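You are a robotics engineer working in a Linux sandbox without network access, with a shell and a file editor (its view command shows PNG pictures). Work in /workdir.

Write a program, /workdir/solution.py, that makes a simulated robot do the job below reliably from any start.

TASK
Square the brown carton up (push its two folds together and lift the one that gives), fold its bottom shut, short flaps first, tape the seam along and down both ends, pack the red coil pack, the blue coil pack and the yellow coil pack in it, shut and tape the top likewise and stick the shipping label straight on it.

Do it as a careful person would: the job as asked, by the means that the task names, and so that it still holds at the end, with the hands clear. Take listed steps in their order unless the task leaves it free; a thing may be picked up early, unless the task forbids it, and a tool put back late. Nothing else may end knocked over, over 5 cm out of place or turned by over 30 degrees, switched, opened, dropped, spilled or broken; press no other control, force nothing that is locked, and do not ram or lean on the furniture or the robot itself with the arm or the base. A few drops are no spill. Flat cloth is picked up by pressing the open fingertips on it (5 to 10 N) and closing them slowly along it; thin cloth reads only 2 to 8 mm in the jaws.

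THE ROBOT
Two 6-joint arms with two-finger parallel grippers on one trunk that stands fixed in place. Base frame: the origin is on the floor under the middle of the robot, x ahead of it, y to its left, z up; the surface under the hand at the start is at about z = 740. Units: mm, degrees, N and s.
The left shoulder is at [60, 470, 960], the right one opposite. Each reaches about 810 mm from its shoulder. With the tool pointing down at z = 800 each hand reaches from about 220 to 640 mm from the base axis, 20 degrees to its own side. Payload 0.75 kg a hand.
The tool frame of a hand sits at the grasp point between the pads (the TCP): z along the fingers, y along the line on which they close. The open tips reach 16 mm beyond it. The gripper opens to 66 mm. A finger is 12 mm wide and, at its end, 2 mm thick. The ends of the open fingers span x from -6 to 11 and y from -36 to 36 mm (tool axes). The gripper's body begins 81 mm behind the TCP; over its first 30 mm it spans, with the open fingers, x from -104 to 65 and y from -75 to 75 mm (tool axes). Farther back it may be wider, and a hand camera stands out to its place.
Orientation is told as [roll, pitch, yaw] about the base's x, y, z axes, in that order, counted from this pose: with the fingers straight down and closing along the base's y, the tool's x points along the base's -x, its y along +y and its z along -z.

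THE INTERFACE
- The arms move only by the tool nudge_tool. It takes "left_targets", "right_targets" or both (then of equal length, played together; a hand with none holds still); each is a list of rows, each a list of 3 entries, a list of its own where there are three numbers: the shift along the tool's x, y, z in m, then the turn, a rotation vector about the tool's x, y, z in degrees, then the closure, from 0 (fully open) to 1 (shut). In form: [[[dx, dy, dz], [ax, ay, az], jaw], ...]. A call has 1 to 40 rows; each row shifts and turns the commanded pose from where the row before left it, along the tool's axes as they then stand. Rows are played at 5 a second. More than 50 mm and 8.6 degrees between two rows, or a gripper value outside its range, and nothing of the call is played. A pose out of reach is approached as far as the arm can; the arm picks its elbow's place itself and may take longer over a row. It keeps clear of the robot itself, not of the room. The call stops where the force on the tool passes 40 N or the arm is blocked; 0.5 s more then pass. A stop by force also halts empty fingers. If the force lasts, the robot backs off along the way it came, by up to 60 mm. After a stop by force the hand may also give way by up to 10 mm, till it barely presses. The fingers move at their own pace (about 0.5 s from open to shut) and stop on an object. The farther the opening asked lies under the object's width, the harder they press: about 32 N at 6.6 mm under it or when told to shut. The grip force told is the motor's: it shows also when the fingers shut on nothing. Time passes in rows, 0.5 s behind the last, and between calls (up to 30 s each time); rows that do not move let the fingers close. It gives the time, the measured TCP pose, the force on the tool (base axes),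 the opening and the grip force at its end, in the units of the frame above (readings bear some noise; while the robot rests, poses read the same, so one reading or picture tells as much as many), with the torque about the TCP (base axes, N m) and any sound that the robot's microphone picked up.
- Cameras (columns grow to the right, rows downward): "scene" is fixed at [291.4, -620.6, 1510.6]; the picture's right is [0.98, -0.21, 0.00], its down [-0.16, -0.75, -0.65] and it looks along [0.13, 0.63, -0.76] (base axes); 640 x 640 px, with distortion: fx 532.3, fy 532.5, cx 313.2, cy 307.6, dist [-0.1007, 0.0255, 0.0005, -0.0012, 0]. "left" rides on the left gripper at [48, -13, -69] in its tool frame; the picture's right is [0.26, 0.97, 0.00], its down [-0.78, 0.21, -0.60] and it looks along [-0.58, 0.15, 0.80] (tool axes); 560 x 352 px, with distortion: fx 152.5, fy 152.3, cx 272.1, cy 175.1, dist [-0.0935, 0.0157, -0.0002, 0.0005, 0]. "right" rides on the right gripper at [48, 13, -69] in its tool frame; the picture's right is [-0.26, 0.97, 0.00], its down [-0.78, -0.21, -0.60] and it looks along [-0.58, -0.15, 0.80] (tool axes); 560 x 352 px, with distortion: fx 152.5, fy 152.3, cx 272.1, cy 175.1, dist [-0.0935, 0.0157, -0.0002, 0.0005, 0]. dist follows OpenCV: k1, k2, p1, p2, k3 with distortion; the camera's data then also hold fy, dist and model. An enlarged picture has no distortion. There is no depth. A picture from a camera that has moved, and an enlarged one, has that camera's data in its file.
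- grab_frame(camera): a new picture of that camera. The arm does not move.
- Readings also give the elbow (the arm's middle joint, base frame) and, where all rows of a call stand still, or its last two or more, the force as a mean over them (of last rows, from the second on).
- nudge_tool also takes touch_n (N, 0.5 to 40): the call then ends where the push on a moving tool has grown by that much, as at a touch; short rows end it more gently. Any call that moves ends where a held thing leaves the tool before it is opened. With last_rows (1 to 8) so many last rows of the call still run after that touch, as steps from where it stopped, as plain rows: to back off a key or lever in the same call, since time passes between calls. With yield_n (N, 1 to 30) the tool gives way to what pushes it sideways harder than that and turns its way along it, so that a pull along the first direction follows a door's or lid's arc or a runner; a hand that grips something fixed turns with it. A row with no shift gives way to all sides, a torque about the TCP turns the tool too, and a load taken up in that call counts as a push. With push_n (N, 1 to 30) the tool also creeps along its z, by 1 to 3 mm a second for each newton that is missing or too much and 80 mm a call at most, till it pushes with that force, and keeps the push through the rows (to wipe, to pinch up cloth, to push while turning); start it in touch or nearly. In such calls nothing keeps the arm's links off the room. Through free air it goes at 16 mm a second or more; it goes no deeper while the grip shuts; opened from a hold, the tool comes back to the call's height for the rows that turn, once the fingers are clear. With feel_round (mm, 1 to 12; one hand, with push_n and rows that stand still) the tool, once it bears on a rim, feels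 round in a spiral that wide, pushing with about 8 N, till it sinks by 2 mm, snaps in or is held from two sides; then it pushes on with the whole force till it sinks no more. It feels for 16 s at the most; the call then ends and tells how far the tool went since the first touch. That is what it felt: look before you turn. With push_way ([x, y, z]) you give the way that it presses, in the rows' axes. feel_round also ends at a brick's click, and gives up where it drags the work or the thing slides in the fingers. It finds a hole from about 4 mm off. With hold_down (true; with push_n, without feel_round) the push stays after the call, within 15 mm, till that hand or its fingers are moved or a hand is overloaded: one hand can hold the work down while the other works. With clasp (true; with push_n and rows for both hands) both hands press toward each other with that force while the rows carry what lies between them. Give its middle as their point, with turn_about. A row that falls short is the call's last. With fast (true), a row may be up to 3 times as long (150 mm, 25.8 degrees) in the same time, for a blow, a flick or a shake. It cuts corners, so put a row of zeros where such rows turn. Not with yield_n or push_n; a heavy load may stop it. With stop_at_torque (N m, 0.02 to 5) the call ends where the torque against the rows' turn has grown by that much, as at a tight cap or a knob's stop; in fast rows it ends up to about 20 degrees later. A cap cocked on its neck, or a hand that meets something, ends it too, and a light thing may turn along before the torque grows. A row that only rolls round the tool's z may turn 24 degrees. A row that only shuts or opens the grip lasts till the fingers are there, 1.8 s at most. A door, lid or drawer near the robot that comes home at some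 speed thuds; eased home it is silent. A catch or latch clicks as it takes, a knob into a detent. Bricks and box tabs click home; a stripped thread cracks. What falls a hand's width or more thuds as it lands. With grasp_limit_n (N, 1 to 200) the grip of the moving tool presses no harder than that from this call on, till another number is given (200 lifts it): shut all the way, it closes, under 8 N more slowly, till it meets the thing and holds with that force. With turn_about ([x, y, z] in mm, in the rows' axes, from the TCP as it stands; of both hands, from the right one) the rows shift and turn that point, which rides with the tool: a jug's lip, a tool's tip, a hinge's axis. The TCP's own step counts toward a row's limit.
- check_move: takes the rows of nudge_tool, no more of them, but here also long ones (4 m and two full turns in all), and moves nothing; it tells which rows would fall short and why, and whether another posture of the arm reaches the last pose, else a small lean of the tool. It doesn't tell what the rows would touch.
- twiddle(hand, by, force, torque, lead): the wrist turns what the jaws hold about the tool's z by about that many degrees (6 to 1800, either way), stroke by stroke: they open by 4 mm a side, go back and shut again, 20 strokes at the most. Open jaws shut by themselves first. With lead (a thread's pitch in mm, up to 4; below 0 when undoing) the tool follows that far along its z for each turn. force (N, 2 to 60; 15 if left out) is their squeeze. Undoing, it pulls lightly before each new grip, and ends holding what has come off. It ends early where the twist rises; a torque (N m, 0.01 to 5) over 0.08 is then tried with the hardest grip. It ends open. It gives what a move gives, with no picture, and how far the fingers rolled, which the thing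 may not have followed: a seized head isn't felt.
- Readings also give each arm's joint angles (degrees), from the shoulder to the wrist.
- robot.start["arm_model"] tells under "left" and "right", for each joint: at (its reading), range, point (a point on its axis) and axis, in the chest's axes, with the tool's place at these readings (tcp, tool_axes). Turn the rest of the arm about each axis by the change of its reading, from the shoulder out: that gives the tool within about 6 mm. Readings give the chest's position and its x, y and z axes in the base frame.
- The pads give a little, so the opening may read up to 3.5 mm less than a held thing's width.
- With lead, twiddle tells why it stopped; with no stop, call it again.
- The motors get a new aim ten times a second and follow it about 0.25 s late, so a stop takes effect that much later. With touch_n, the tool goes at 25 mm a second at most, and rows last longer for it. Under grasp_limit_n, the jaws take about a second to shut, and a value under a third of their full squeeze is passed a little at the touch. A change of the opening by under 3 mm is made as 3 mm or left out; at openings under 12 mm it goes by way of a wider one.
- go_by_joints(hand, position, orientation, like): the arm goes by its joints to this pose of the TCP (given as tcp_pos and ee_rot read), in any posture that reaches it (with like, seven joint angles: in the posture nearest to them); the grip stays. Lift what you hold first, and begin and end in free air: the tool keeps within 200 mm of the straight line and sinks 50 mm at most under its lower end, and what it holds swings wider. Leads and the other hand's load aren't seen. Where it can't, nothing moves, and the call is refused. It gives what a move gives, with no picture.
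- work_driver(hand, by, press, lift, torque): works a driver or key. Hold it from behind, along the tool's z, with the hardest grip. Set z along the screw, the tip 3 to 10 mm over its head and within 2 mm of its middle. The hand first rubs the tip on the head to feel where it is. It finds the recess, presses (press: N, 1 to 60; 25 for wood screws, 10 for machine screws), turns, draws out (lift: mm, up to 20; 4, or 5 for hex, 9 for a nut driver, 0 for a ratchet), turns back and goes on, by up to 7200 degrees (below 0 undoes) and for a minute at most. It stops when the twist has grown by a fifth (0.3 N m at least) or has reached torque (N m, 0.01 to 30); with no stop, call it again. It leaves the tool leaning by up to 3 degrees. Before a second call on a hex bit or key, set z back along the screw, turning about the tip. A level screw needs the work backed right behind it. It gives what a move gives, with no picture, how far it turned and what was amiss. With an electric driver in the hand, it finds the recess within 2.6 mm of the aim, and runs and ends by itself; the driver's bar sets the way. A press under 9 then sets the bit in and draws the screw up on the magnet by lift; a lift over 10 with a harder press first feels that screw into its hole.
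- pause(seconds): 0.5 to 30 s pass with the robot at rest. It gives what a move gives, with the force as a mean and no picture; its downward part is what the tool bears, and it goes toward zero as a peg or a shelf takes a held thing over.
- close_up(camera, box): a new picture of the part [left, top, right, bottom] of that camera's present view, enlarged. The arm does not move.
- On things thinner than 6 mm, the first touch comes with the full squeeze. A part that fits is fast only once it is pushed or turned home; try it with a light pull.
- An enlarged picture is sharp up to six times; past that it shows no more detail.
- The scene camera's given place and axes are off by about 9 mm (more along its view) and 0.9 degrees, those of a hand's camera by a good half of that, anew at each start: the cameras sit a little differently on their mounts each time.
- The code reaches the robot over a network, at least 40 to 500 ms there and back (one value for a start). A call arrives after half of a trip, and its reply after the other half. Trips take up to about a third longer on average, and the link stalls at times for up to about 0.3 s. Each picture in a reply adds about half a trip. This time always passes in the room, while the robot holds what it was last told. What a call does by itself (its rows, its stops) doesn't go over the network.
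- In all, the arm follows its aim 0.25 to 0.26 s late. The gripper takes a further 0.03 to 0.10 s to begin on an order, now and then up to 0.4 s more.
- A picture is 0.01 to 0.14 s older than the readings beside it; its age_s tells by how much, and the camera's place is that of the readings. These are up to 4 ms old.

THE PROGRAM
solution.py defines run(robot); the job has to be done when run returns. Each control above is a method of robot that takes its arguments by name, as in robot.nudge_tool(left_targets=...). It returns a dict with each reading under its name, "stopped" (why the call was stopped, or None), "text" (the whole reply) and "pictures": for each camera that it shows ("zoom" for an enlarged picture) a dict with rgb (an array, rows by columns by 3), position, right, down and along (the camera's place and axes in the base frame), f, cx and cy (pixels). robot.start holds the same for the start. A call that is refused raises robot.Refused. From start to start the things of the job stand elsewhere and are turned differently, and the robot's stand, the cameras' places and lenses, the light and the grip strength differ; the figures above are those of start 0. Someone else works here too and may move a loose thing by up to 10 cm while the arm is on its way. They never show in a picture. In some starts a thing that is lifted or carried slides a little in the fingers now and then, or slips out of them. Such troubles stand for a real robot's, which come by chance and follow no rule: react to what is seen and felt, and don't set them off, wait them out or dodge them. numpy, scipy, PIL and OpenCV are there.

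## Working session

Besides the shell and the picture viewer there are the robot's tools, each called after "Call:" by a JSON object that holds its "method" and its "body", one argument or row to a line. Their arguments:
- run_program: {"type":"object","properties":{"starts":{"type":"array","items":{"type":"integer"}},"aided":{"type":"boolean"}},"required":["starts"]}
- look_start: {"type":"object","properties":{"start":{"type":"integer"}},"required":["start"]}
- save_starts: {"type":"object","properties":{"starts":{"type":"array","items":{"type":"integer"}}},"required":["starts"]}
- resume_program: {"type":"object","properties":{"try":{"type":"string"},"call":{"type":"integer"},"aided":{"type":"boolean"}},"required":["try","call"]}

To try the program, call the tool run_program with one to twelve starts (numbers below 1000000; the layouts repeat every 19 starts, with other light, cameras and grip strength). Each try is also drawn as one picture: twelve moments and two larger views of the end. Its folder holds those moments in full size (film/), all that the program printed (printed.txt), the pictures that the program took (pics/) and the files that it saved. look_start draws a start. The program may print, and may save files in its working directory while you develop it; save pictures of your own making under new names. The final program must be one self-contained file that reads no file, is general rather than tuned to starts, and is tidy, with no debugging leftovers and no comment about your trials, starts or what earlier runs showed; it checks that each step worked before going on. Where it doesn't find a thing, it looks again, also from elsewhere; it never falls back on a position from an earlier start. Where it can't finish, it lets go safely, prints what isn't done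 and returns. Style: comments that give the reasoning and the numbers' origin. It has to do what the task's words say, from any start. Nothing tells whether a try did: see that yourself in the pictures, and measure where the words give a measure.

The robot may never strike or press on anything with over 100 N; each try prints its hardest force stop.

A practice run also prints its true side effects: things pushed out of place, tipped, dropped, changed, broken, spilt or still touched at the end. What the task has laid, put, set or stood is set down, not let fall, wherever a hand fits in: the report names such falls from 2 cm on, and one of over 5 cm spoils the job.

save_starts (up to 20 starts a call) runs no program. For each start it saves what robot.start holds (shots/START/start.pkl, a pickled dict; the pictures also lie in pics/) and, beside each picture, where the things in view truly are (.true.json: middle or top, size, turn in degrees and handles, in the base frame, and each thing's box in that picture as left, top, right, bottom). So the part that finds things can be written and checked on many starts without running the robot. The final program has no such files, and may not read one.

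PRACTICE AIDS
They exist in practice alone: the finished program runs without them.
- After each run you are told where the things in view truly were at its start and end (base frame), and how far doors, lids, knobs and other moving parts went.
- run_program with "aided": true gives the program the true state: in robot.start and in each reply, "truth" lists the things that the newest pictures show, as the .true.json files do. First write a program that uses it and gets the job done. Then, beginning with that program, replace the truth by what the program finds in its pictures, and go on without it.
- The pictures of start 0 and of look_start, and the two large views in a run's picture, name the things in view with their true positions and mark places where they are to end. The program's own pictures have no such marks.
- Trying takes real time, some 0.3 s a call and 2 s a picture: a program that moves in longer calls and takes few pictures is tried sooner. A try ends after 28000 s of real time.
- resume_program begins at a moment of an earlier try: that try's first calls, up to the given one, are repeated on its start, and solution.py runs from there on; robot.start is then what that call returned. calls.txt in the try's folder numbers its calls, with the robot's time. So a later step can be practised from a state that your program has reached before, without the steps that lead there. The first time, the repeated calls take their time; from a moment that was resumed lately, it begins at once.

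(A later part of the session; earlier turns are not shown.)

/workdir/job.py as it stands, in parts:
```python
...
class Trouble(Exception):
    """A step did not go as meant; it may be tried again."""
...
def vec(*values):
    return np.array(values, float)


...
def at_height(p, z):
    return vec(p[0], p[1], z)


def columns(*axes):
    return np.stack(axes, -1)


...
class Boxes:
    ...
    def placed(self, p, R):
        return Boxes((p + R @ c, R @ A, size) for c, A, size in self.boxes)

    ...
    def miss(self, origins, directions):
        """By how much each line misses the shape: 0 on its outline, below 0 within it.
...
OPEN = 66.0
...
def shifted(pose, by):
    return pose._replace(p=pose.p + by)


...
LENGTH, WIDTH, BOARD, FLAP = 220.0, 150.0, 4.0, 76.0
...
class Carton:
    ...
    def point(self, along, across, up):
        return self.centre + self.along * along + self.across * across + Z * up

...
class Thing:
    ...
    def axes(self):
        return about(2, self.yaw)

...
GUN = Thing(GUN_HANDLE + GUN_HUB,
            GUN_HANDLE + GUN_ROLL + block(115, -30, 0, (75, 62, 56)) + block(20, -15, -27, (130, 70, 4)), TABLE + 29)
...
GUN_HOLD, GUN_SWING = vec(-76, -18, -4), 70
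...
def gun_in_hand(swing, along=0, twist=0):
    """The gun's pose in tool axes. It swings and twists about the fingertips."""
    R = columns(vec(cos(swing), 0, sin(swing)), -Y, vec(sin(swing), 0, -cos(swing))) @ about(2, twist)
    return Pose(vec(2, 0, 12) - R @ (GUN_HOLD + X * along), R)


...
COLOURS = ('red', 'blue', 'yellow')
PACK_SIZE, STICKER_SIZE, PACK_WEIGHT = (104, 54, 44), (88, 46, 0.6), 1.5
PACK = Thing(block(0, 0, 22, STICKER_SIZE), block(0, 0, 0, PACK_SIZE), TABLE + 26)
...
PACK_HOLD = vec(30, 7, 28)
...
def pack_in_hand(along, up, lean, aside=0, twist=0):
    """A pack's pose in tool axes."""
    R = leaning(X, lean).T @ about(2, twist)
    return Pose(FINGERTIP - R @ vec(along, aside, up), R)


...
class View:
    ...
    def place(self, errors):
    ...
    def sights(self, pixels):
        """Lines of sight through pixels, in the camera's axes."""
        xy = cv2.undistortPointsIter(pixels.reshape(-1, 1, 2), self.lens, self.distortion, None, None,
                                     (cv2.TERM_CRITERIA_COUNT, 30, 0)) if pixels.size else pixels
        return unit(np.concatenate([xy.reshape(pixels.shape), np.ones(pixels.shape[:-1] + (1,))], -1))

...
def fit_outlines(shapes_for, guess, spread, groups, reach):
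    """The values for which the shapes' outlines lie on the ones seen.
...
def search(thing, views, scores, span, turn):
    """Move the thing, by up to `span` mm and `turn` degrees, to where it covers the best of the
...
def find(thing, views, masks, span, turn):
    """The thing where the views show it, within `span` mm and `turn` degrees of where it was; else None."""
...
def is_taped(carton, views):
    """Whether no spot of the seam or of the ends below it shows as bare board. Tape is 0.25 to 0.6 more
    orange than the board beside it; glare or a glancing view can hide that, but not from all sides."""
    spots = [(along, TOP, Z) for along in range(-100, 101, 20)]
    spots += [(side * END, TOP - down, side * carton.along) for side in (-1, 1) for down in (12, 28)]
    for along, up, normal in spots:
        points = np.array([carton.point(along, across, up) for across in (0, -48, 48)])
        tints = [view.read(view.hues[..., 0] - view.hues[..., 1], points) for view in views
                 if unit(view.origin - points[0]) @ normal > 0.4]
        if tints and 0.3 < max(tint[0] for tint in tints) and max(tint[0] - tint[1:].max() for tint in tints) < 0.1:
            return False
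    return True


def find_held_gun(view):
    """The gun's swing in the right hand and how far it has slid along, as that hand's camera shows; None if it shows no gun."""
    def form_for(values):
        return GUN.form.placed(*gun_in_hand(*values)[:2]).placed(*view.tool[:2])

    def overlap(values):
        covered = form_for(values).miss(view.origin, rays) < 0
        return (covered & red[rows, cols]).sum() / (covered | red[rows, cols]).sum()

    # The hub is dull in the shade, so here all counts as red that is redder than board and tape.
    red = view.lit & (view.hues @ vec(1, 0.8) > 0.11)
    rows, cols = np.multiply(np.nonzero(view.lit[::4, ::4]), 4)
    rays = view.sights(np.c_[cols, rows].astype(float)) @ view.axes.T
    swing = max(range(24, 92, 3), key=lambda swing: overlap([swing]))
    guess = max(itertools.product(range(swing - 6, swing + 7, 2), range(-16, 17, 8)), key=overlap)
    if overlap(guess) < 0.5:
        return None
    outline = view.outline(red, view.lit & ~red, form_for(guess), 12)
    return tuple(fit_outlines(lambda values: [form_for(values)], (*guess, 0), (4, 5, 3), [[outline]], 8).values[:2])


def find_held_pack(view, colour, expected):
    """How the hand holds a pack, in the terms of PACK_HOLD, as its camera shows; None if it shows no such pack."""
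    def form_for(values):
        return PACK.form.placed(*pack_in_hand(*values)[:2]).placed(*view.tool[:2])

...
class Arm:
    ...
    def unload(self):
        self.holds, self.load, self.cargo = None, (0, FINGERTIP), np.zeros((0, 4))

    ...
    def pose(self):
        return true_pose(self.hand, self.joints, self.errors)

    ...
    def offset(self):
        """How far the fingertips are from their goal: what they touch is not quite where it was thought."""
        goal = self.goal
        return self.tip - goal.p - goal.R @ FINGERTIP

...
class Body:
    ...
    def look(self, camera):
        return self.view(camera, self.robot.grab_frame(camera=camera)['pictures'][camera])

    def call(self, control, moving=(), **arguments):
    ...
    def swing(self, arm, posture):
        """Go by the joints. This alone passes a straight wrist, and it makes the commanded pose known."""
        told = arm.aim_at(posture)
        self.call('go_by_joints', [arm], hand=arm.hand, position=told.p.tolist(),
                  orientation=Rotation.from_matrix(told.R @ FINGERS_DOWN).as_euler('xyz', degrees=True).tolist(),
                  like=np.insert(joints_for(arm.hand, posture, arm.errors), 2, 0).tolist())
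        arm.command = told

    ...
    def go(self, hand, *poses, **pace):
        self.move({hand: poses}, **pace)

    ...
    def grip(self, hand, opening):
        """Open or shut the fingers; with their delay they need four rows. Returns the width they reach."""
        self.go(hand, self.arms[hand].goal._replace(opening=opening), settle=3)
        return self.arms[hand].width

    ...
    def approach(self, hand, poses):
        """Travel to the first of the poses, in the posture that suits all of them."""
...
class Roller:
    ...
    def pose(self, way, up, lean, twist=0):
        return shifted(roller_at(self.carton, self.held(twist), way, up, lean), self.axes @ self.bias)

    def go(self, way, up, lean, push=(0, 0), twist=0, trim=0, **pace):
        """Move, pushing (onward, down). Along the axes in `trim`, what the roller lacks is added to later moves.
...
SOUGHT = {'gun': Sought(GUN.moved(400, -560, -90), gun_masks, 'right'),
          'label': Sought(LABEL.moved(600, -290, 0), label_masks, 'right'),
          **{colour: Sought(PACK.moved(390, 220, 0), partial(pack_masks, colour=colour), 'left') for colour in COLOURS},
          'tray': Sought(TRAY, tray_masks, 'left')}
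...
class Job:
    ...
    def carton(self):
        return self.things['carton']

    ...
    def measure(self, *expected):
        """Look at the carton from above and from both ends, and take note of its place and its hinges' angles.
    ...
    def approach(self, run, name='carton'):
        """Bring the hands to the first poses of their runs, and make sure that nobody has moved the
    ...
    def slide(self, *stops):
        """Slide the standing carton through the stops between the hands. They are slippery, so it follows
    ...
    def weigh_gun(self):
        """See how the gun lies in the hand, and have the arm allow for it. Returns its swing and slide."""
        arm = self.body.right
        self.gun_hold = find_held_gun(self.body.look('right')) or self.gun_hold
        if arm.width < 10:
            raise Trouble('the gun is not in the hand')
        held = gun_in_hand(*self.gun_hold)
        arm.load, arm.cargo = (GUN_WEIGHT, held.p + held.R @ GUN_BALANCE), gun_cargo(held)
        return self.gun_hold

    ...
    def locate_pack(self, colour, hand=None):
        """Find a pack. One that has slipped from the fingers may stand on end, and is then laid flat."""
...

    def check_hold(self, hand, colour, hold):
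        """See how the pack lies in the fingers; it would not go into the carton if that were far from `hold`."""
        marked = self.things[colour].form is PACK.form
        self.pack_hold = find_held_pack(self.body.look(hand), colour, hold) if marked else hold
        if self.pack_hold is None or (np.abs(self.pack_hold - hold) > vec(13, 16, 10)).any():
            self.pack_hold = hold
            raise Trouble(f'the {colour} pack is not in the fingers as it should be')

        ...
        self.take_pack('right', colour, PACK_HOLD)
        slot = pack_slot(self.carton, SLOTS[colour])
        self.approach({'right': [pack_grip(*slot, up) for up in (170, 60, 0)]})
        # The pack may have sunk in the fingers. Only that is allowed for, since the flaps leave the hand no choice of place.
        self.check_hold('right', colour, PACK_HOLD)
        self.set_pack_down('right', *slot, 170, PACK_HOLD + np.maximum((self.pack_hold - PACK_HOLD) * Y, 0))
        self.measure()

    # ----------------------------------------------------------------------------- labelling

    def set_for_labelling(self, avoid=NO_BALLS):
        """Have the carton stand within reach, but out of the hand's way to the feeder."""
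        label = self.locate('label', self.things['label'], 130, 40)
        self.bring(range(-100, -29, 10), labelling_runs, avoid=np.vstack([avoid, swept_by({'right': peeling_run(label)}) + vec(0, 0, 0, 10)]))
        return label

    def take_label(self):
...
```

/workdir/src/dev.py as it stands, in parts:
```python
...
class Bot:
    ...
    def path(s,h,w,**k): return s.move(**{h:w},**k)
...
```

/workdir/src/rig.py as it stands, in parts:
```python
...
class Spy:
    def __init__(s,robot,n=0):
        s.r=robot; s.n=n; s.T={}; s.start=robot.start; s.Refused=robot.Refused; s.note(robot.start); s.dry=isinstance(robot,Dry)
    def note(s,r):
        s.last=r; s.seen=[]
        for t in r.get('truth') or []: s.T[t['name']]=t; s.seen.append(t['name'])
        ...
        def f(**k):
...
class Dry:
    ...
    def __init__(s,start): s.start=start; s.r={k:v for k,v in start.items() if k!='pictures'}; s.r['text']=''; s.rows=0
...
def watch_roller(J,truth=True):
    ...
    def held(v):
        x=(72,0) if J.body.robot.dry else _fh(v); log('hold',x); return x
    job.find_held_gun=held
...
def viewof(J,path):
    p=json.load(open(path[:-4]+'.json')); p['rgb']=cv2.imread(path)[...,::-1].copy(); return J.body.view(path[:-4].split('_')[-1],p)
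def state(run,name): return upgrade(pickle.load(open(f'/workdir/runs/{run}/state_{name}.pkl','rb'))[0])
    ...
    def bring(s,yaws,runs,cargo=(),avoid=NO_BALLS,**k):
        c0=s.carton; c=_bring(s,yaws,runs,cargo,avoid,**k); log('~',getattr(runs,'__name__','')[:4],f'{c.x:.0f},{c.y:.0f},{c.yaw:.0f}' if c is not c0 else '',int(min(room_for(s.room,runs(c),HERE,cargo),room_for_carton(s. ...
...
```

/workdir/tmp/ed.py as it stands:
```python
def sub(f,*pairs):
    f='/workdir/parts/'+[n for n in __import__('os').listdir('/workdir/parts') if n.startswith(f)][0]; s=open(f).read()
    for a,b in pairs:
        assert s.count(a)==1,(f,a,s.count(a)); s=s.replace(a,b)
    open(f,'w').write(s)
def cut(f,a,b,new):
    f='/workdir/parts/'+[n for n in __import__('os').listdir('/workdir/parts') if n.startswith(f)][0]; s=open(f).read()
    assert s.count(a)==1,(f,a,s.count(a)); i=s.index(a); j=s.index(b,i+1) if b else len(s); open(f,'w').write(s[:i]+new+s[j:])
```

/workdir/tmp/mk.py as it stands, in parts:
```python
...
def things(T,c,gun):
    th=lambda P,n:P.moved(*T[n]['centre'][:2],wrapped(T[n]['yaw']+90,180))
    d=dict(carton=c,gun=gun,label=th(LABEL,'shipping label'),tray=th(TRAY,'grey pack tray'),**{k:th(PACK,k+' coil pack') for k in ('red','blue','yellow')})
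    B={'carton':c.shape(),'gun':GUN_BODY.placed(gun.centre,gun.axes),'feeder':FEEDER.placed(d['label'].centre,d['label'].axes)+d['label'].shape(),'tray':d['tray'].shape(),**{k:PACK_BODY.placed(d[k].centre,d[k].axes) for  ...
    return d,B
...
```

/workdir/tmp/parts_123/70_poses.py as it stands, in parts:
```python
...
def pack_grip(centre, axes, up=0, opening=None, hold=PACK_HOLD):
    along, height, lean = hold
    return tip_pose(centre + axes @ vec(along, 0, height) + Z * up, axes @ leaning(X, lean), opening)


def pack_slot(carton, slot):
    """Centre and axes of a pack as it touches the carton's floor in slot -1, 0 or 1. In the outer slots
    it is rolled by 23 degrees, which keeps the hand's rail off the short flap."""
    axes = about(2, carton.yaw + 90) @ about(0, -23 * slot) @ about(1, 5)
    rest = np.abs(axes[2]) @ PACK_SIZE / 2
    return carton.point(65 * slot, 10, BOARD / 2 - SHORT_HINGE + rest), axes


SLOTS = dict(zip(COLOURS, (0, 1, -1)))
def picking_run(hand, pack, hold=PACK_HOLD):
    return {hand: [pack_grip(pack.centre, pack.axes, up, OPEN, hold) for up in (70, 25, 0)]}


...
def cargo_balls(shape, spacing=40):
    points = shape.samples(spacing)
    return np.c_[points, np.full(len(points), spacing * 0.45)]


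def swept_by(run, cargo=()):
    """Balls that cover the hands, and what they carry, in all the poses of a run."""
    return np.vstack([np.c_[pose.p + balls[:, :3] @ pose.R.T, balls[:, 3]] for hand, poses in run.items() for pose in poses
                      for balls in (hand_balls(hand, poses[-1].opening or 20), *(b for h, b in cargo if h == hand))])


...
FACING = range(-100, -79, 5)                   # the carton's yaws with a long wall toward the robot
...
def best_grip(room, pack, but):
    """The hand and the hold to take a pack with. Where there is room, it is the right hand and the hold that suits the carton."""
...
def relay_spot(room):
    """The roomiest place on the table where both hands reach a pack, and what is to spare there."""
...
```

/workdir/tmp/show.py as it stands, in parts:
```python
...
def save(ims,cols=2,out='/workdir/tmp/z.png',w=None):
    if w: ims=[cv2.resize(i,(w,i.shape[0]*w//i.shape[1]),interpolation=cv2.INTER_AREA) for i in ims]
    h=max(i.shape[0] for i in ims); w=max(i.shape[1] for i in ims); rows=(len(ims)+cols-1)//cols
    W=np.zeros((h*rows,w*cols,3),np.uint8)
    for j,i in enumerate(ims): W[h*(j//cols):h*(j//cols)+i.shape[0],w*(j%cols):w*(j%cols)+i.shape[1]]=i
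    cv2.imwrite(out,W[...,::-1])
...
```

```bash
cd /workdir && L=""; for s in 6011 6019 6005 6010; do for n in $(grep -A3 '] tape \[' runs/123_start$s/log.txt | grep seen | sed -E 's/^\[([0-9]+)\].*/\1/'); do L="$L 123_start$s:$n"; done; done; echo $L; python3 tmp/tv.py $L; python3 -c "
from PIL import Image
im=Image.open('tmp/z.png'); w,h=im.size; im=im.crop((0,0,w//2,h)); o=Image.new('RGB',(w,h//2)); o.paste(im.crop((0,0,w//2,h//2)),(0,0)); o.paste(im.crop((0,h//2,w//2,h)),(w//2,0)); o.save('tmp/z.png'); print(o.size)"
```

```text
123_start6011:322 123_start6011:723 123_start6019:342 123_start6019:710 123_start6005:294 123_start6005:714 123_start6010:299 123_start6010:676
(1118, 884)
```

View /workdir/tmp/z.png

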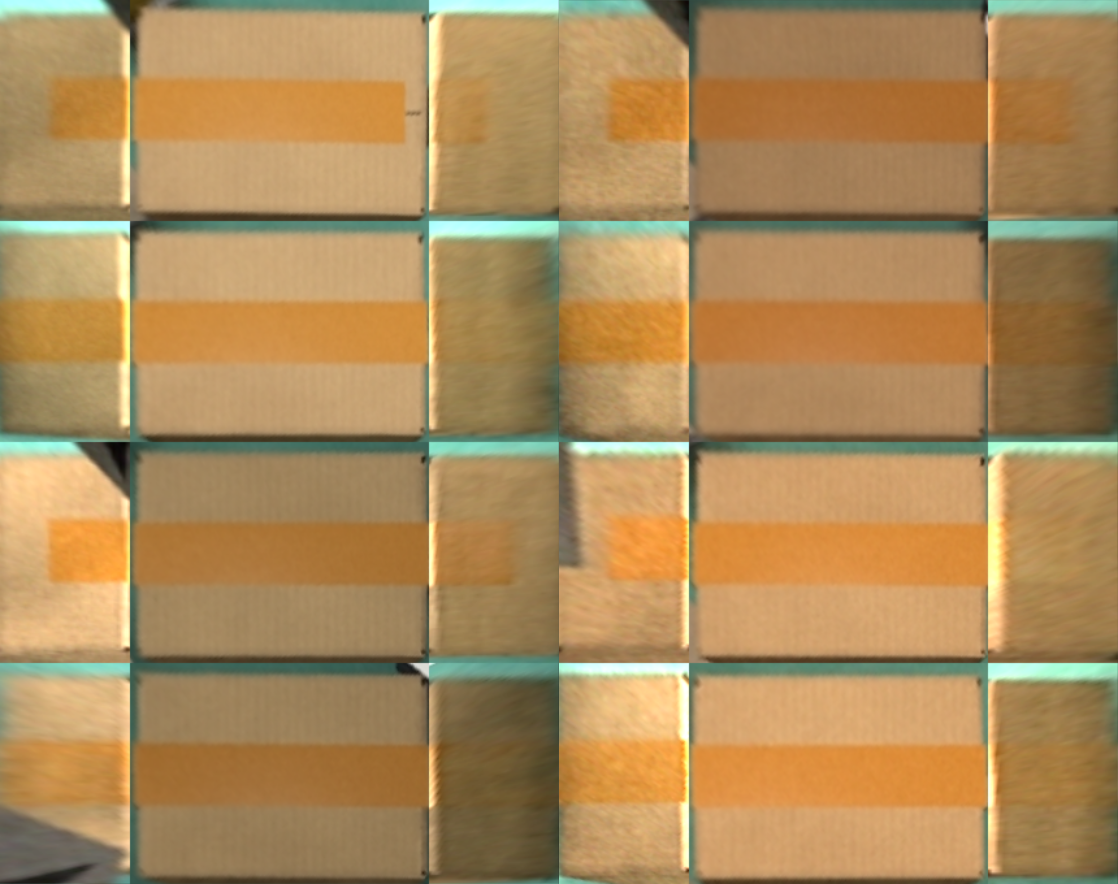

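```bash
cd /workdir && cat parts/75_roller.py; grep -H '] tape \[' runs/1[12]*/log.txt | python3 -c "
import sys,re
for l in sys.stdin:
    m=re.match(r'runs/(\S+)/log.txt:\[(\d+)\] tape \[(.*?)\] \[(.*?)\] (.*)',l)
    z=re.findall(r' (?:25|70|82),16:\w*!\[(.*?)\]',l)
    h=[float(x) for x in m[3].split()]
    if abs(h[1])>=6 or z or re.search(r' -?\d?\d,16:r*s',l): print(m[1],m[2],h,m[4],[int(a.split()[2]) for a in z], 'SNAP' if re.search(r'(,16|,-\d+F\d+):r*s',m[5].split(' 128')[0]) else '')
"; grep -h '] tape \[' runs/1[12]*/log.txt | wc -l
```

```text
# ------------------------------------------------------------------------------- laying tape

PLAY = 6                                       # degrees that the gun twists in the jaws when its roller is pushed
TWIST_PER_MM = 4.8                             # ... and by which that pries them open


class Roller:
    """Steers the held gun by its roller. Places are `way` along the seam and `up` from the carton's top.

    Tape sticks only where the roller presses, and is heard to rip off the roll every 19 mm. The force that it
    takes depends on the arm's friction, so on each wall it is raised until a rip is heard. Round the
    corners the roller goes without force; it would jump them and tear the tape.
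    """

    def __init__(self, body, carton, hold, width):
        self.body, self.arm, self.carton, self.hold = body, body.right, carton, hold
        self.axes = columns(-carton.along, carton.across, Z)
        self.width, self.twisting = width, 1
        self.bias, self.force = np.zeros(3), 0

    @property
    def twist(self):
        return self.twisting * np.clip((self.arm.width - self.width) * TWIST_PER_MM, 0, PLAY)

    def held(self, twist):
        return gun_in_hand(*self.hold, twist)

    def axle(self, twist):
        held = self.held(twist)
        return held.p + held.R @ ROLLER

    def pose(self, way, up, lean, twist=0):
        return shifted(roller_at(self.carton, self.held(twist), way, up, lean), self.axes @ self.bias)

    def go(self, way, up, lean, push=(0, 0), twist=0, trim=0, **pace):
        """Move, pushing (onward, down). Along the axes in `trim`, what the roller lacks is added to later moves.
        Returns what was heard."""
        before = len(self.body.heard)
        self.arm.push = (self.axes @ vec(push[0], 0, -push[1]), self.axle(0))
        self.body.go('right', self.pose(way, up, lean, twist), step=4, **pace)
        tool = self.arm.pose
        self.lack = (self.carton.point(-way, 0, TOP + up) - tool.p - tool.R @ self.axle(self.twist)) @ self.axes
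        self.bias += 0.7 * self.lack * trim
        return self.body.heard[before:]

    def press(self, way, up, lean, forces, twist=None):
        """Raise the push on a wall till a rip is heard. Returns the force."""
        for force in forces:
            if 'rip' in self.go(way, up, lean, (force, 0), twist or self.twist, Y + Z, settle=3):
                break
        return force

    def climb(self):
        """Start the tape on the right end, and bring the roller up onto the top."""
        for gap in (18, 6):
            self.go(-ON_WALL - gap, TAIL, 3, trim=Y + Z)
        force = self.press(-ON_WALL, TAIL, 3, range(3, 12, 2), PLAY)
        for up in (-29, -10):
            force = self.press(-ON_WALL, up, 3, (min(force + 1, 10), min(force + 3, 11)), PLAY) - 1
        self.go(-ON_WALL - 2, -8, 0, settle=3)
        self.go(-ON_WALL + 2, ON_TOP, -3, trim=Y)
        self.go(-END + 8, ON_TOP + 3, -8, trim=X + Y)
        self.go(-END + 13, ON_TOP, -8, (0, 2), settle=1)
        self.go(-END + 18, ON_TOP, -9, (1, 6), 2, settle=2)
        if self.lack[0] > 19:
            raise Trouble('the roller has not come up onto the top')

    def descend(self):
        """Roll on to the left end and down it, the handle leading ever more."""
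        for way, lean in ((25, -30), (70, -38), (82, -40)):
            heard = self.go(way, ON_TOP, lean, (2, 7), PLAY, X + Y)
        # The top's last rip comes 19 mm before its end, and tells better than the readings how far the roller is.
        # The one before that is due between 70 and 88.
        for way in range(88, 113, 4):
            if 'rip' in self.go(way, ON_TOP, -42, (2, 7), PLAY, Y) and (way > 88 or 'rip' in heard):
                break
        self.go(way + 3, ON_TOP, -42, (2, 7), PLAY, Y)
        self.go(END - 14, ON_TOP + 2, -55)
        self.twisting = -1
        self.go(ON_WALL - 2, ON_TOP, STEEP)
        self.go(ON_WALL + 6, -6, STEEP, trim=X + Y + Z)
        self.force = self.press(ON_WALL, -6, STEEP, range(0, -19, -3))
        for up in (-28, TAIL):
            self.go(ON_WALL, up, STEEP, (self.force - 2, 0), -PLAY, Y)

    def cut(self):
        """Raise the handle till the blade cuts. Meeting the wall, it adds a push of its own."""
        for lean in range(-48, -17, 6):
            if 'snap' in self.go(ON_WALL, TAIL, lean, (0.7 * self.force, 0), -PLAY, turn=2, settle=1):
                break
        self.go(ON_WALL + 37, TAIL + 10, -40)


110_start2014 297 [70.0, -6.0] -0. -3. -3. [10, 10, 11] 
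110_start2015 277 [70.0, 4.0]  2. -0. -3. [-3] 
110_start2021 341 [72.0, -7.0]  1. -1. -8. [] 
110_start2021 727 [72.0, -9.0] -4. -2. -4. [8] 
110_start2028 740 [72.0, -7.0] -4. -2. -2. [] 
111_start3018 673 [71.0, 6.0]  2. -2. -2. [] 
115_start4014 261 [71.0, -11.0] -3. -1. -9. [11, 11, 10] 
115_start4014 649 [73.0, -9.0] -6. -1. -7. [10, 10, 9] 
115_start4016 695 [74.0, -6.0] -0. -5.  0. [] 
115_start4018 721 [72.0, 7.0]  1. -3. -4. [] SNAP
115_start4019 244 [72.0, 8.0]  2.  0. -5. [] 
115_start4027 276 [70.0, 6.0]  4. -2. -5. [] 
117_start5019 339 [69.0, 6.0]  3. -1. -4. [] 
117_start5021 669 [70.0, -4.0] -1. -2. -2. [4] 
117_start5026 264 [69.0, 11.0]  -1.  -3. -15. [-8] 
117_start5027 645 [73.0, -9.0] -3. -0.  1. [9] 
117_start5035 663 [71.0, -16.0] -2.  0. -0. [11, 10, 10] 
123_start6006 692 [70.0, -7.0] -1. -1. -3. [] 
123_start6010 658 [72.0, -6.0]  0. -0. -7. [] 
123_start6011 304 [68.0, -14.0] -2. -2. -7. [16, 16, 16] SNAP
123_start6011 705 [71.0, -7.0] -2. -2. -5. [10, 10] 
123_start6016 657 [69.0, -8.0] -1. -0. -4. [] 
123_start6022 644 [64.0, 6.0]  2. -6. -1. [] 
113
```

```bash
cd /workdir && cat tmp/show.py | head -30; cat > tmp/hg.py <<'E'
"""hg.py RUN:call.. in-hand gun fit"""
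import sys; sys.path.insert(0,'/workdir/src')
from rig import *
def frame(run,n,cam='right'):
    calls=[l.split() for l in open(f'/workdir/runs/{run}/calls.txt') if l[0].isdigit()]
    frames=[int(c[0]) for c in calls if c[-1]=='grab_frame']
    pics=sorted((f for f in os.listdir(f'/workdir/runs/{run}/pics') if f.endswith('.png') and not f.startswith('000')),key=lambda f:int(f.split('_')[0]))
    i=max(i for i,f in enumerate(frames) if f<=n and cam in pics[i]); return f'/workdir/runs/{run}/pics/{pics[i]}'
if __name__=='__main__':
  ims=[]
  for a in sys.argv[1:]:
    run,n=a.split(':'); J=state(run,'s6'); v=viewof(J,frame(run,int(n))); h=find_held_gun(v); print(a,h,J.body.errors[30:36].round(1))
    im=np.clip(v.rgb*1.5,0,255).astype(np.uint8).copy()
    red=v.lit & (v.hues @ vec(1, 0.8) > 0.11)
    cv2.drawContours(im,cv2.findContours(red.astype(np.uint8),cv2.RETR_LIST,cv2.CHAIN_APPROX_NONE)[0],-1,(255,255,0),1)
    rows,cols=np.mgrid[:352,:560].reshape(2,-1); rays=v.sights(np.c_[cols,rows].astype(float))@v.axes.T
    for hh,col in ((h,(0,255,0)),((h[0],0),(0,128,255))):
        m=(GUN.form.placed(*gun_in_hand(*hh)[:2]).placed(*v.tool[:2]).miss(v.origin,rays)<0).reshape(352,560)
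        cv2.drawContours(im,cv2.findContours(m.astype(np.uint8),cv2.RETR_LIST,cv2.CHAIN_APPROX_NONE)[0],-1,col,1)
    ims.append(cv2.resize(im[:,150:350],None,fx=1.5,fy=1.5))
  cv2.imwrite('/workdir/tmp/z.png',np.hstack(ims)[...,::-1])
E
python3 tmp/hg.py 123_start6011:304 117_start5035:663 115_start4014:261 123_start6012:300
```

```text
import sys; sys.path.insert(0,'/workdir')
from job import *
np.set_printoptions(precision=1,suppress=True,linewidth=200)
def save(ims,cols=2,out='/workdir/tmp/z.png',w=None):
    if w: ims=[cv2.resize(i,(w,i.shape[0]*w//i.shape[1]),interpolation=cv2.INTER_AREA) for i in ims]
    h=max(i.shape[0] for i in ims); w=max(i.shape[1] for i in ims); rows=(len(ims)+cols-1)//cols
    W=np.zeros((h*rows,w*cols,3),np.uint8)
    for j,i in enumerate(ims): W[h*(j//cols):h*(j//cols)+i.shape[0],w*(j%cols):w*(j%cols)+i.shape[1]]=i
    cv2.imwrite(out,W[...,::-1])
def draw(v,shape=None,outl=(),k=1,col=(255,0,255),im=None):
    if im is None: im=cv2.resize(v.rgb,None,fx=k,fy=k,interpolation=cv2.INTER_CUBIC)
    if shape is not None:
      for c,A,h in zip(shape.centres,shape.axes,shape.halves):
        for i in range(3):
            if h[i]<3: continue
            for a,b in itertools.product((-1,1),(-1,1)):
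                j,l=(i+1)%3,(i+2)%3; m=c+A[:,j]*h[j]*a+A[:,l]*h[l]*b
                uv=v.pixels(np.linspace(m-A[:,i]*h[i],m+A[:,i]*h[i],12)); uv=uv[(uv!=-9).all(1)]
                if len(uv)>1: cv2.polylines(im,[(((uv+.5)*k-.5)*16).astype(np.int32)],False,col,1,cv2.LINE_AA,4)
    for o in outl:
        for u in v.pixels(v.origin+o.sights[0]@v.axes.T*300): cv2.circle(im,tuple(int(a) for a in (u+.5)*k),1,(0,255,255),-1)
    return im
PAL={'table':(0,140,60),'card':(190,140,80),'red':(255,0,0),'blue':(0,0,255),'yellow':(255,255,0),'orange':(255,120,0),'grey':(200,200,200)}
def classes(v):
    im=np.zeros_like(v.rgb)
    for c,col in PAL.items(): im[v.mask(c)]=col
    return im
123_start6011:304 (np.float64(68.37114204990209), np.float64(-14.141748345974973)) [-3.2  2.   6.7  0.1 -0.1 -0. ]
117_start5035:663 (np.float64(71.46094399503518), np.float64(-15.735251897781193)) [-5.3 -2.8 14.6 -0.1  0.3 -0.1]
115_start4014:261 (np.float64(70.92201118661617), np.float64(-11.087678375637816)) [-5.5 -1.2 -1.  -0.1 -0.3 -0.1]
123_start6012:300 (np.float64(68.92000072237845), np.float64(0.02137633377764702)) [ 5.6 -2.7 -3.1  0.1 -0.3 -0. ]
```

View /workdir/tmp/z.png

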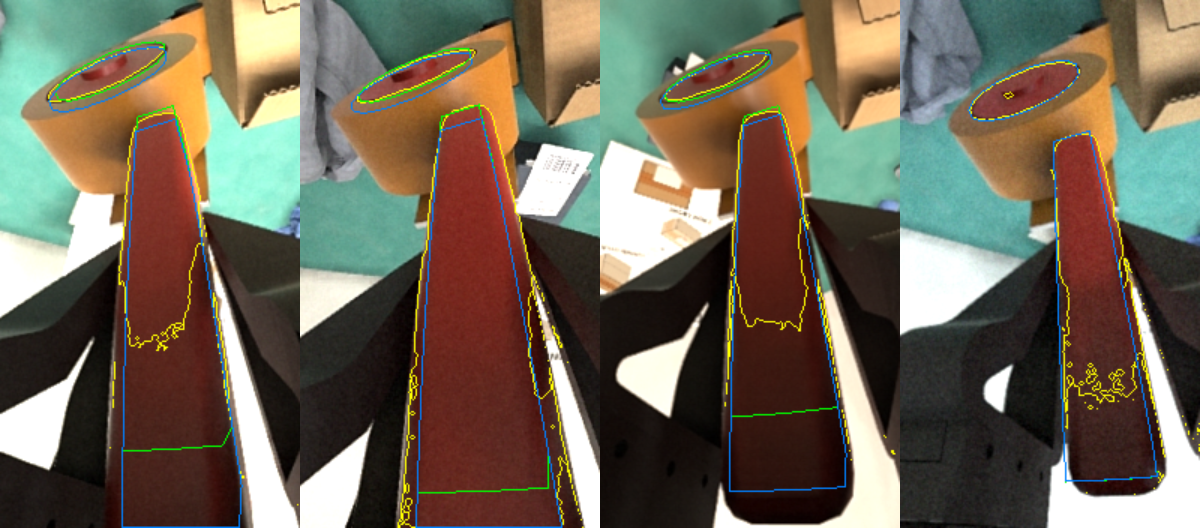

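```bash
cd /workdir && cat tmp/ed.py; sed -n 14,50p parts/30_shapes.py; grep -n 'gun_hold\|gun_in_hand\|weigh_gun\|\.hold\b\|SLOTS' parts/*.py src/rig.py | cut -c1-170
```

```text
def sub(f,*pairs):
    f='/workdir/parts/'+[n for n in __import__('os').listdir('/workdir/parts') if n.startswith(f)][0]; s=open(f).read()
    for a,b in pairs:
        assert s.count(a)==1,(f,a,s.count(a)); s=s.replace(a,b)
    open(f,'w').write(s)
def cut(f,a,b,new):
    f='/workdir/parts/'+[n for n in __import__('os').listdir('/workdir/parts') if n.startswith(f)][0]; s=open(f).read()
    assert s.count(a)==1,(f,a,s.count(a)); i=s.index(a); j=s.index(b,i+1) if b else len(s); open(f,'w').write(s[:i]+new+s[j:])
@dataclass
class Carton:
    """The carton: `along` points from its left end to its right one, `across` away from the robot.

    `flaps` are the angles, inward from their walls' planes, of the left, right, near and far flap on
    top; `other_flaps` those underneath. A lying carton is the standing one tipped toward the robot.
    `wall` is the angle between the lower long wall and the end walls: 2 when flat, 90 when square.
    """
    x: float
    y: float
    yaw: float
    lying: bool = True
    wall: float = 90
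    flaps: tuple = SPREAD
    other_flaps: tuple = SPREAD

    @property
    def centre(self):
        if self.lying:
            return vec(self.x, self.y, TABLE + BOARD + WIDTH / 2 * sin(self.wall))
        return vec(self.x, self.y, UPRIGHT if self.other_flaps == SHUT else ON_FLAPS)

    @property
    def along(self):
        return heading(self.yaw)

    @property
    def across(self):
        return heading(self.yaw + 90)

    def point(self, along, across, up):
        return self.centre + self.along * along + self.across * across + Z * up

    def moved(self, x, y, yaw):
        return replace(self, x=x, y=y, yaw=yaw)

    def bulk(self):
parts/30_shapes.py:123:def gun_in_hand(swing, along=0, twist=0):
parts/40_seeing.py:282:        return GUN.form.placed(*gun_in_hand(*values)[:2]).placed(*view.tool[:2])
parts/70_poses.py:67:    point = centre + R @ vec(SIDE[hand] * (END + gap), *tumble.hold) - camera * 8.5
parts/70_poses.py:178:    held = gun_in_hand(GUN_SWING)
parts/70_poses.py:202:SLOTS = dict(zip(COLOURS, (0, 1, -1)))
parts/70_poses.py:223:    return [{'right': [pack_grip(*pack_slot(carton, slot), up, OPEN) for up in (170, 60, 0)]} for slot in SLOTS.values()]
parts/75_roller.py:16:        self.body, self.arm, self.carton, self.hold = body, body.right, carton, hold
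parts/75_roller.py:26:        return gun_in_hand(*self.hold, twist)
parts/80_job.py:24:        self.gun_hold, self.pack_hold = (GUN_SWING, 0), PACK_HOLD    # how they last lay in the hand
parts/80_job.py:389:    def weigh_gun(self):
parts/80_job.py:392:        self.gun_hold = find_held_gun(self.body.look('right')) or self.gun_hold
parts/80_job.py:395:        held = gun_in_hand(*self.gun_hold)
parts/80_job.py:397:        return self.gun_hold
parts/80_job.py:410:            missing = GUN_SWING - self.weigh_gun()[0]
parts/80_job.py:419:        tilt = max(self.weigh_gun()[0] - 55, 0)
parts/80_job.py:433:        roller = Roller(body, carton, self.weigh_gun(), self.handle_width)
parts/80_job.py:469:            self.bring(range(-55, -14, 5), taping_runs, [('right', gun_cargo(gun_in_hand(GUN_SWING)))])
parts/80_job.py:577:        slot = pack_slot(self.carton, SLOTS[colour])
src/rig.py:163:    for k,v in dict(tape_laid=False,berth=J.things.get("gun"),gun_home=None,views=[],or_else=[],handle_width=21.7,gun_hold=(72,0),pack_hold=PACK_HOLD,label
src/rig.py:174:        finally: log(f'[{J.body.robot.n}] tape',vec(*R.hold).round(),R.bias.round(),' '.join(x for x in getattr(R,'tr',[]) if x[-1]!=':'))
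```

```bash
cd /workdir && cat > tmp/e1.py <<'E'
import sys; sys.path.insert(0,'/workdir/tmp')
from ed import *
sub('30_',('def gun_in_hand(swing, along=0, twist=0):','def gun_in_hand(swing, twist=0, along=0):'))
sub('40_',('''    """The gun's swing in the right hand and how far it has slid along, as that hand's camera shows; None if it shows no gun."""''',
'''    """The gun's swing in the right hand, as that hand's camera shows; None if it shows no gun. The fit also
    shifts the gun along its handle, but that mostly takes up the camera's own error and is not kept."""'''),
('itertools.product(range(swing - 6, swing + 7, 2), range(-16, 17, 8))','itertools.product(range(swing - 6, swing + 7, 2), [0], range(-16, 17, 8))'),
('return tuple(fit_outlines(lambda values: [form_for(values)], (*guess, 0), (4, 5, 3), [[outline]], 8).values[:2])','return fit_outlines(lambda values: [form_for(values)], guess, (4, 3, 5), [[outline]], 8).values[0]'),
('for along in range(-100, 101, 20)]','for along in range(-104, 105, 16)]'))
sub('75_',('def __init__(self, body, carton, hold, width):','def __init__(self, body, carton, swing, width):'),
('self.body, self.arm, self.carton, self.hold = body, body.right, carton, hold','self.body, self.arm, self.carton, self.swing = body, body.right, carton, swing'),
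('gun_in_hand(*self.hold, twist)','gun_in_hand(self.swing, twist)'))
sub('70_',('SLOTS = dict(zip(COLOURS, (0, 1, -1)))\n\n\n',''),('for slot in SLOTS.values()]','for slot in SLOTS]'),
('''def pack_slot(carton, slot):
    """Centre and axes of a pack as it touches the carton's floor in slot -1, 0 or 1. In the outer slots''',
'''SLOTS, SLOT_WIDTH = (0, 1, -1), 65             # the middle one first, while the fingers have room on both sides


def pack_slot(carton, slot):
    """Centre and axes of a pack as it touches the carton's floor. In the outer slots'''),
('carton.point(65 * slot, 10','carton.point(SLOT_WIDTH * slot, 10'))
sub('80_',('self.gun_hold, self.pack_hold = (GUN_SWING, 0), PACK_HOLD    # how they last lay in the hand',
'''self.gun_swing, self.pack_hold = GUN_SWING, PACK_HOLD        # how they last lay in the hand
        self.free_slots = list(SLOTS)'''),
('Returns its swing and slide."""','Returns its swing."""'),
("self.gun_hold = find_held_gun(self.body.look('right')) or self.gun_hold","self.gun_swing = find_held_gun(self.body.look('right')) or self.gun_swing"),
('gun_in_hand(*self.gun_hold)','gun_in_hand(self.gun_swing)'),('        return self.gun_hold','        return self.gun_swing'),
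('GUN_SWING - self.weigh_gun()[0]','GUN_SWING - self.weigh_gun()'),('self.weigh_gun()[0] - 55','self.weigh_gun() - 55'))
cut('80_','    def check_hold(self','    # ----------------------------------------------------------------------------- labelling','''    def see_hold(self, hand, colour):
        """See how the pack now lies in the fingers. False if its sticker ought to show there and does not."""
        hold = find_held_pack(self.body.look(hand), colour, self.pack_hold)
        self.pack_hold = self.pack_hold if hold is None else hold
        return hold is not None or self.things[colour].form is not PACK.form

    def take_pack(self, hand, colour, hold):
        body, arm, pack = self.body, self.body.arms[hand], self.things[colour]
        self.approach(picking_run(hand, pack, hold), colour)
        # The open fingers have only 6 mm to spare on each side, hence a second look from close by.
        pack = find(pack, [body.look(hand)], SOUGHT[colour].masks, 8, 6) or pack
        at = partial(pack_grip, pack.centre, pack.axes, hold=hold)
        body.go(hand, at(35), step=10, settle=1)
        body.go(hand, shifted(at(0), -at_height(arm.offset, 0)), step=8, settle=1)
        width = body.grip(hand, 0)
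        # A finger that has come down on a neighbour takes the pack so much higher.
        self.pack_hold = hold + Y * arm.offset[2]
        if not 38 < width < 60 or not self.see_hold(hand, colour):
            raise Trouble(f'the fingers missed the {colour} pack')
        held = pack_in_hand(*self.pack_hold)
        del self.room.things[colour]
        arm.holds, arm.load, arm.cargo = colour, (PACK_WEIGHT, held.p), cargo_balls(PACK.body.placed(held.p, held.R), 27)
        body.go(hand, at(70), step=15)

    def set_pack_down(self, hand, centre, axes, height, hold, slack):
        """Lower the held pack till it stands, which may be `slack` mm sooner than thought, and let go."""
        body, arm = self.body, self.body.arms[hand]
        above, near, down = (pack_grip(centre, axes, up, hold=hold) for up in (height, 55, -3))
        body.go(hand, near, step=12, settle=1)
        # The hand lags by some mm, which is made up for before its rail and bracket pass the flaps' edges.
        lack = -at_height(arm.offset, 0)
        with contextlib.suppress(Stopped):
            body.go(hand, shifted(near, lack - Z * 10), shifted(down, lack), step=6, settle=2)
        if arm.pose.p[2] - down.p[2] > slack:
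            raise Trouble('a pack has not gone down')
        arm.unload()
        body.grip(hand, OPEN)
        body.go(hand, above, step=15)

    def park_pack(self, hand):
        """Set the held pack down where both hands reach it."""
        colour, spot = self.body.arms[hand].holds, relay_spot(self.room)[1]
        self.see_hold(hand, colour)
        self.body.approach(hand, [pack_grip(spot.centre, spot.axes, up, hold=self.pack_hold) for up in (70, 0)])
        self.set_pack_down(hand, spot.centre, spot.axes, 70, self.pack_hold, 35)
        self.note(colour, spot)

    def pack(self, colour):
        """The left hand alone reaches the tray and the right alone the carton's floor, so the pack goes by way of the table."""
        if colour not in self.room.things:
            return
        pack = self.locate_pack(colour)
        along, across = (pack.centre - self.carton.centre) @ columns(self.carton.along, self.carton.across)
        if abs(along) < LENGTH / 2 and abs(across) < WIDTH / 2:
            # It has slipped from the fingers into the carton.
            self.free_slots.remove(min(self.free_slots, key=lambda slot: abs(SLOT_WIDTH * slot - along)))
            del self.room.things[colour]
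            return
        # Someone may have put the pack close to the carton, which then has to make way.
        hand, hold = best_grip(self.room, pack, (colour, 'tray', 'carton'))
        ways = [picking_run(hand, pack, hold)] + ([picking_run(hand, relay_spot(self.room)[1])] if hand == 'left' else [])
        self.bring(FACING, packing_runs, avoid=np.vstack([swept_by(way) for way in ways]), enough=0)
        hand, hold = best_grip(self.room, pack, (colour, 'tray'))
        if hand == 'left' or hold is not PACK_HOLD:
            self.take_pack(hand, colour, hold)
            self.park_pack(hand)
            self.locate_pack(colour, 'right')
        self.take_pack('right', colour, PACK_HOLD)
        slot = pack_slot(self.carton, self.free_slots[0])
        self.approach({'right': [pack_grip(*slot, up) for up in (170, 60, 0)]})
        # The pack may have sunk in the fingers. Only that is allowed for, since the flaps leave the hand no choice of place.
        if not self.see_hold('right', colour) or (np.abs(self.pack_hold - PACK_HOLD) > vec(13, 16, 10)).any():
            raise Trouble(f'the {colour} pack is not in the fingers as it should be')
        self.set_pack_down('right', *slot, 170, PACK_HOLD + np.maximum((self.pack_hold - PACK_HOLD) * Y, 0), 16)
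        del self.free_slots[0]
        self.measure()

''')
E
python3 tmp/e1.py && sed -i 's/gun_hold=(72,0)/gun_swing=72,free_slots=[s for s,c in zip(SLOTS,COLOURS) if c in J.room.things]/; s/vec(\*R.hold).round()/vec(R.swing).round()/; s/x=(72,0) if J.body/x=72 if J.body/' src/rig.py && grep -n '(72,0)\|72, 0' src/*.py *.py | cut -c1-150; ./build.sh; python3 -c "import job"; sed -n 310,443p parts/70_poses.py
```

```text
src/rig.py:177:        job.find_held_gun=lambda v: (72,0); job.is_taped=lambda c,v: True
job.py:2048:        if min(self.measure(replace(carton, flaps=(72, 72, 0, 0))).flaps[:2]) < 50:
        spare = np.minimum(spare[usable], room_for(room, runs_for(origin), places[usable], cargo))
        found += [(s, carton.moved(x, y, yaw)) for s, (x, y, _) in zip(spare, places[usable])]
    return found


def landings(room, before, tumble, after, runs_for):
    """Stands for the carton after a tumble. The arms cannot change posture on the way, so one has to suit both its ends."""
    def lack(carton):
        return max(12 - min(room_along(hand, *stacked(poses))[1].max() for hand, poses in tumbling_run(before, tumble, carton).items()), 0)

    found = stands(room, after, (-90, -80), lambda carton: [clasp_runs(carton, tumble, 1), *runs_for(carton)])
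    return [(spare - 0.7 * lack(carton), carton) for spare, carton in found if spare > -10]


def best_stand(candidates, near, weight=0.03):
    """The roomiest stand; each mm of way from `near` counts as `weight` against it, each degree as twice that."""
    def merit(candidate):
        spare, carton = candidate
        return spare - weight * (math.hypot(carton.x - near.x, carton.y - near.y) + 2 * abs(carton.yaw - near.yaw))

    if not candidates:
        raise Trouble('the table has no room for the carton')
    return max(candidates, key=merit)[1]


def best_push(room, carton, runs_for):
    """The first of the pushes on its rim that best win the flat carton room for runs_for(carton).
    Returns what will be to spare after them all, the first one's run, and the carton after that.

    Friction is spread over a radius of about 110 mm, so a push that passes the middle at `lever`
    turns the carton by lever / (110^2 + lever^2) radians a mm. A degree counts as 2.5 mm.
    """
    rim = [(carton.point(side * (LENGTH + WIDTH + BOARD) / 2, at, 0), -side * carton.along) for side in (-1, 1) for at in (-95, 0, 95)]
    rim += [(carton.point(at, side * (LONG_HINGE + FLAP), 0), -side * carton.across) for side in (-1, 1) for at in (-150, -80, 0, 80, 150)]
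    pushes, effects = [], []
    for point, way in rim:
        spare, hand = max((room_for(room, [pushing_run(hand, point, way, 40)], HERE)[0], hand) for hand in HANDS)
        if spare > 3:
            lever = np.cross(point - carton.centre, way)[2]
            pushes.append((hand, point, way))
            effects.append(vec(*way[:2] * 110 ** 2, math.degrees(lever)) / (110 ** 2 + lever ** 2))
    now, worth = vec(carton.x, carton.y, carton.yaw), vec(1, 1, 2.5)
    places = vec(*itertools.product(range(-120, 121, 10), range(-120, 121, 10), [0]))
    plans = []
    for yaw in (carton.yaw, *FACING) if pushes else ():
        origin = replace(carton, yaw=yaw)
        spares = np.minimum(room_for(room, runs_for(origin), places), room_for_carton(room, origin, places) + 8)
        for place, spare in zip(places + Z * (yaw - carton.yaw), spares):
            # Some places cannot be reached, as the platform or the feeder bars a side. A tenth of the pushes' length counts as a miss, too.
            lengths, miss = nnls(np.vstack([(effects * worth).T, np.full(len(pushes), 0.1)]), np.r_[place * worth, 0])
            plans.append((spare - 0.6 * miss, spare, lengths))
    _, spare, lengths = max(plans, key=lambda plan: plan[0], default=(0, 0, np.zeros(0)))
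    for most, i in itertools.product((70, 30), np.argsort(-lengths)[:3]):
        length = min(lengths[i], most)
        run, after = pushing_run(*pushes[i], length), carton.moved(*now + effects[i] * length)
        if length > 6 and room_for(room, [run], HERE)[0] > -5 and room_for_carton(room, after, HERE)[0] > 3:
            return spare, run, after
    return spare, None, carton


def best_slide(room, carton, yaws, runs_for, cargo, avoid):
    """The best way, by slides along the carton's length and turns on the spot, to a stand at one of the
    yaws where runs_for(carton) has room. Returns what is to spare there, and the stops on the way.

    It is a shortest path through a lattice of places and yaws. A mm counts as 0.03 against the room won,
    a degree as twice that, and both as far more where there is less than 5 to spare.
    """
    places = vec(carton.x % 10, carton.y % 10, 0) + vec(*itertools.product(range(280, 510, 10), range(-330, 60, 10), [0]))
    origins = [carton.moved(0, 0, yaw) for yaw in range(-115, -14, 5)]
    gaps, count = places - places[:, None], len(places)
    tolls, slides, spare = [], [], np.full((len(origins), count), -1e3)
    for i, origin in enumerate(origins):
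        passing = np.minimum(room_for_carton(room, origin, places), room_for(room, [both(squeeze, (origin,))], places))
        tolls.append(0.03 + 0.005 * np.maximum(5 - passing, 0) ** 2)
        lengths = np.abs(gaps @ origin.along)
        slides.append(sparse.csr_matrix((np.abs(gaps @ origin.across) < 2) * (lengths < 125) * (0.8 + lengths * (tolls[i] + tolls[i][:, None]) / 2)))
        if origin.yaw in yaws:
            spare[i] = np.min([room_for_carton(room, origin, places, avoid), room_for(room, [squeeze_runs(origin)], places) + 8,
                               room_for(room, runs_for(origin), places, cargo)], 0)
    start = np.argmin([abs(origin.yaw - carton.yaw) for origin in origins]) * count + np.linalg.norm(places - carton.centre, axis=1).argmin()
    turns = sparse.diags(10 * np.ravel(tolls)[count:], count)
    costs, before = dijkstra(sparse.block_diag(slides) + turns, directed=False, indices=start, return_predecessors=True)
    path = [np.argmax(spare.ravel() - costs)]
    while path[0] != start:
        path.insert(0, before[path[0]])
    stops = [list(leg)[-1][1] for _, leg in itertools.groupby(itertools.pairwise(path), lambda step: abs(step[1] - step[0]) == count)]
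    return spare.flat[path[-1]], [carton.moved(*places[node % count, :2], origins[node // count].yaw) for node in stops or path]


def gun_berth(room, gun, carton):
    """Where to slide the gun so that its handle is out of the hands' way: swung toward the robot
    about the roll. That carries the weight, and the gun is raised about its nose, so both stay well on the table.
    The flat carton can always be pushed along its length, but not always across."""
    hub = GUN_HUB.centres[0]
    feet, margins = vec(hub, ROLLER + X * ROLLER_RADIUS, GUN_HOLD + GUN_NOSE), vec(70, 20, 20)
    others = ('gun', 'carton')
    found = []
    # Past a yaw of -47 degrees, the hand's bracket comes so near the arm's own foot that the robot holds back.
    for turn, x, y in itertools.product(np.linspace(0, min(50, -47 - gun.yaw), 6), range(-60, 61, 15), range(-100, 1, 10)):
        roll = gun.centre + gun.axes @ hub + vec(x, y, 0)
        berth = gun.moved(*(roll - about(2, gun.yaw + turn) @ hub)[:2], gun.yaw + turn)
        points = berth.bulk().samples(40)
        inside = -on_grid(room.from_table, berth.centre + feet @ berth.axes.T)
        spare = min(room.above_table(points, others).min() - 30, *inside - margins,
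                    room_for(room, [{'right': [gun_pick(berth, opening=OPEN)]}], HERE, but=others)[0] - 4)
        if spare > -15:
            squaring = room_for(room.supposing('gun', berth), squaring_runs(carton), np.outer(range(-80, 81, 10), carton.along)).max()
            aside = min(carton.shape().distance(points).min(), 150)
            found.append((min(spare + 10, squaring, 16) + 0.1 * aside - 0.02 * (turn + math.hypot(x, y)), berth))
    return max(found, key=lambda entry: entry[0], default=(0, gun))[1]


def best_grip(room, pack, but):
    """The hand and the hold to take a pack with. Where there is room, it is the right hand and the hold that suits the carton."""
    def merit(grip):
        hand, hold = grip
        return min(room_for(room, [picking_run(hand, pack, hold)], HERE, but=but)[0], 2) - (hand == 'left') - 6 * (hold is not PACK_HOLD)

    return max(itertools.product(HANDS, (PACK_HOLD, *ODD_HOLDS)), key=merit)


def relay_spot(room):
    """The roomiest place on the table where both hands reach a pack, and what is to spare there."""
    places = vec(*itertools.product(range(260, 480, 10), range(-120, 100, 10), [0]))
    found = []
    for yaw in range(-45, 16, 15):
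        pack = replace(PACK, z=TABLE + PACK_SIZE[2] / 2, yaw=yaw)
        points = places[:, None] + pack.bulk().samples(27)
        spare = np.min([room.above_table(points).min(1) - 20, -on_grid(room.from_table, points).max(1) - 10,
                        room_for(room, [picking_run(hand, pack) for hand in HANDS], places, but=())], 0)
        found.append((spare.max(), pack.moved(*places[spare.argmax(), :2], yaw)))
    return max(found, key=lambda entry: entry[0])
```

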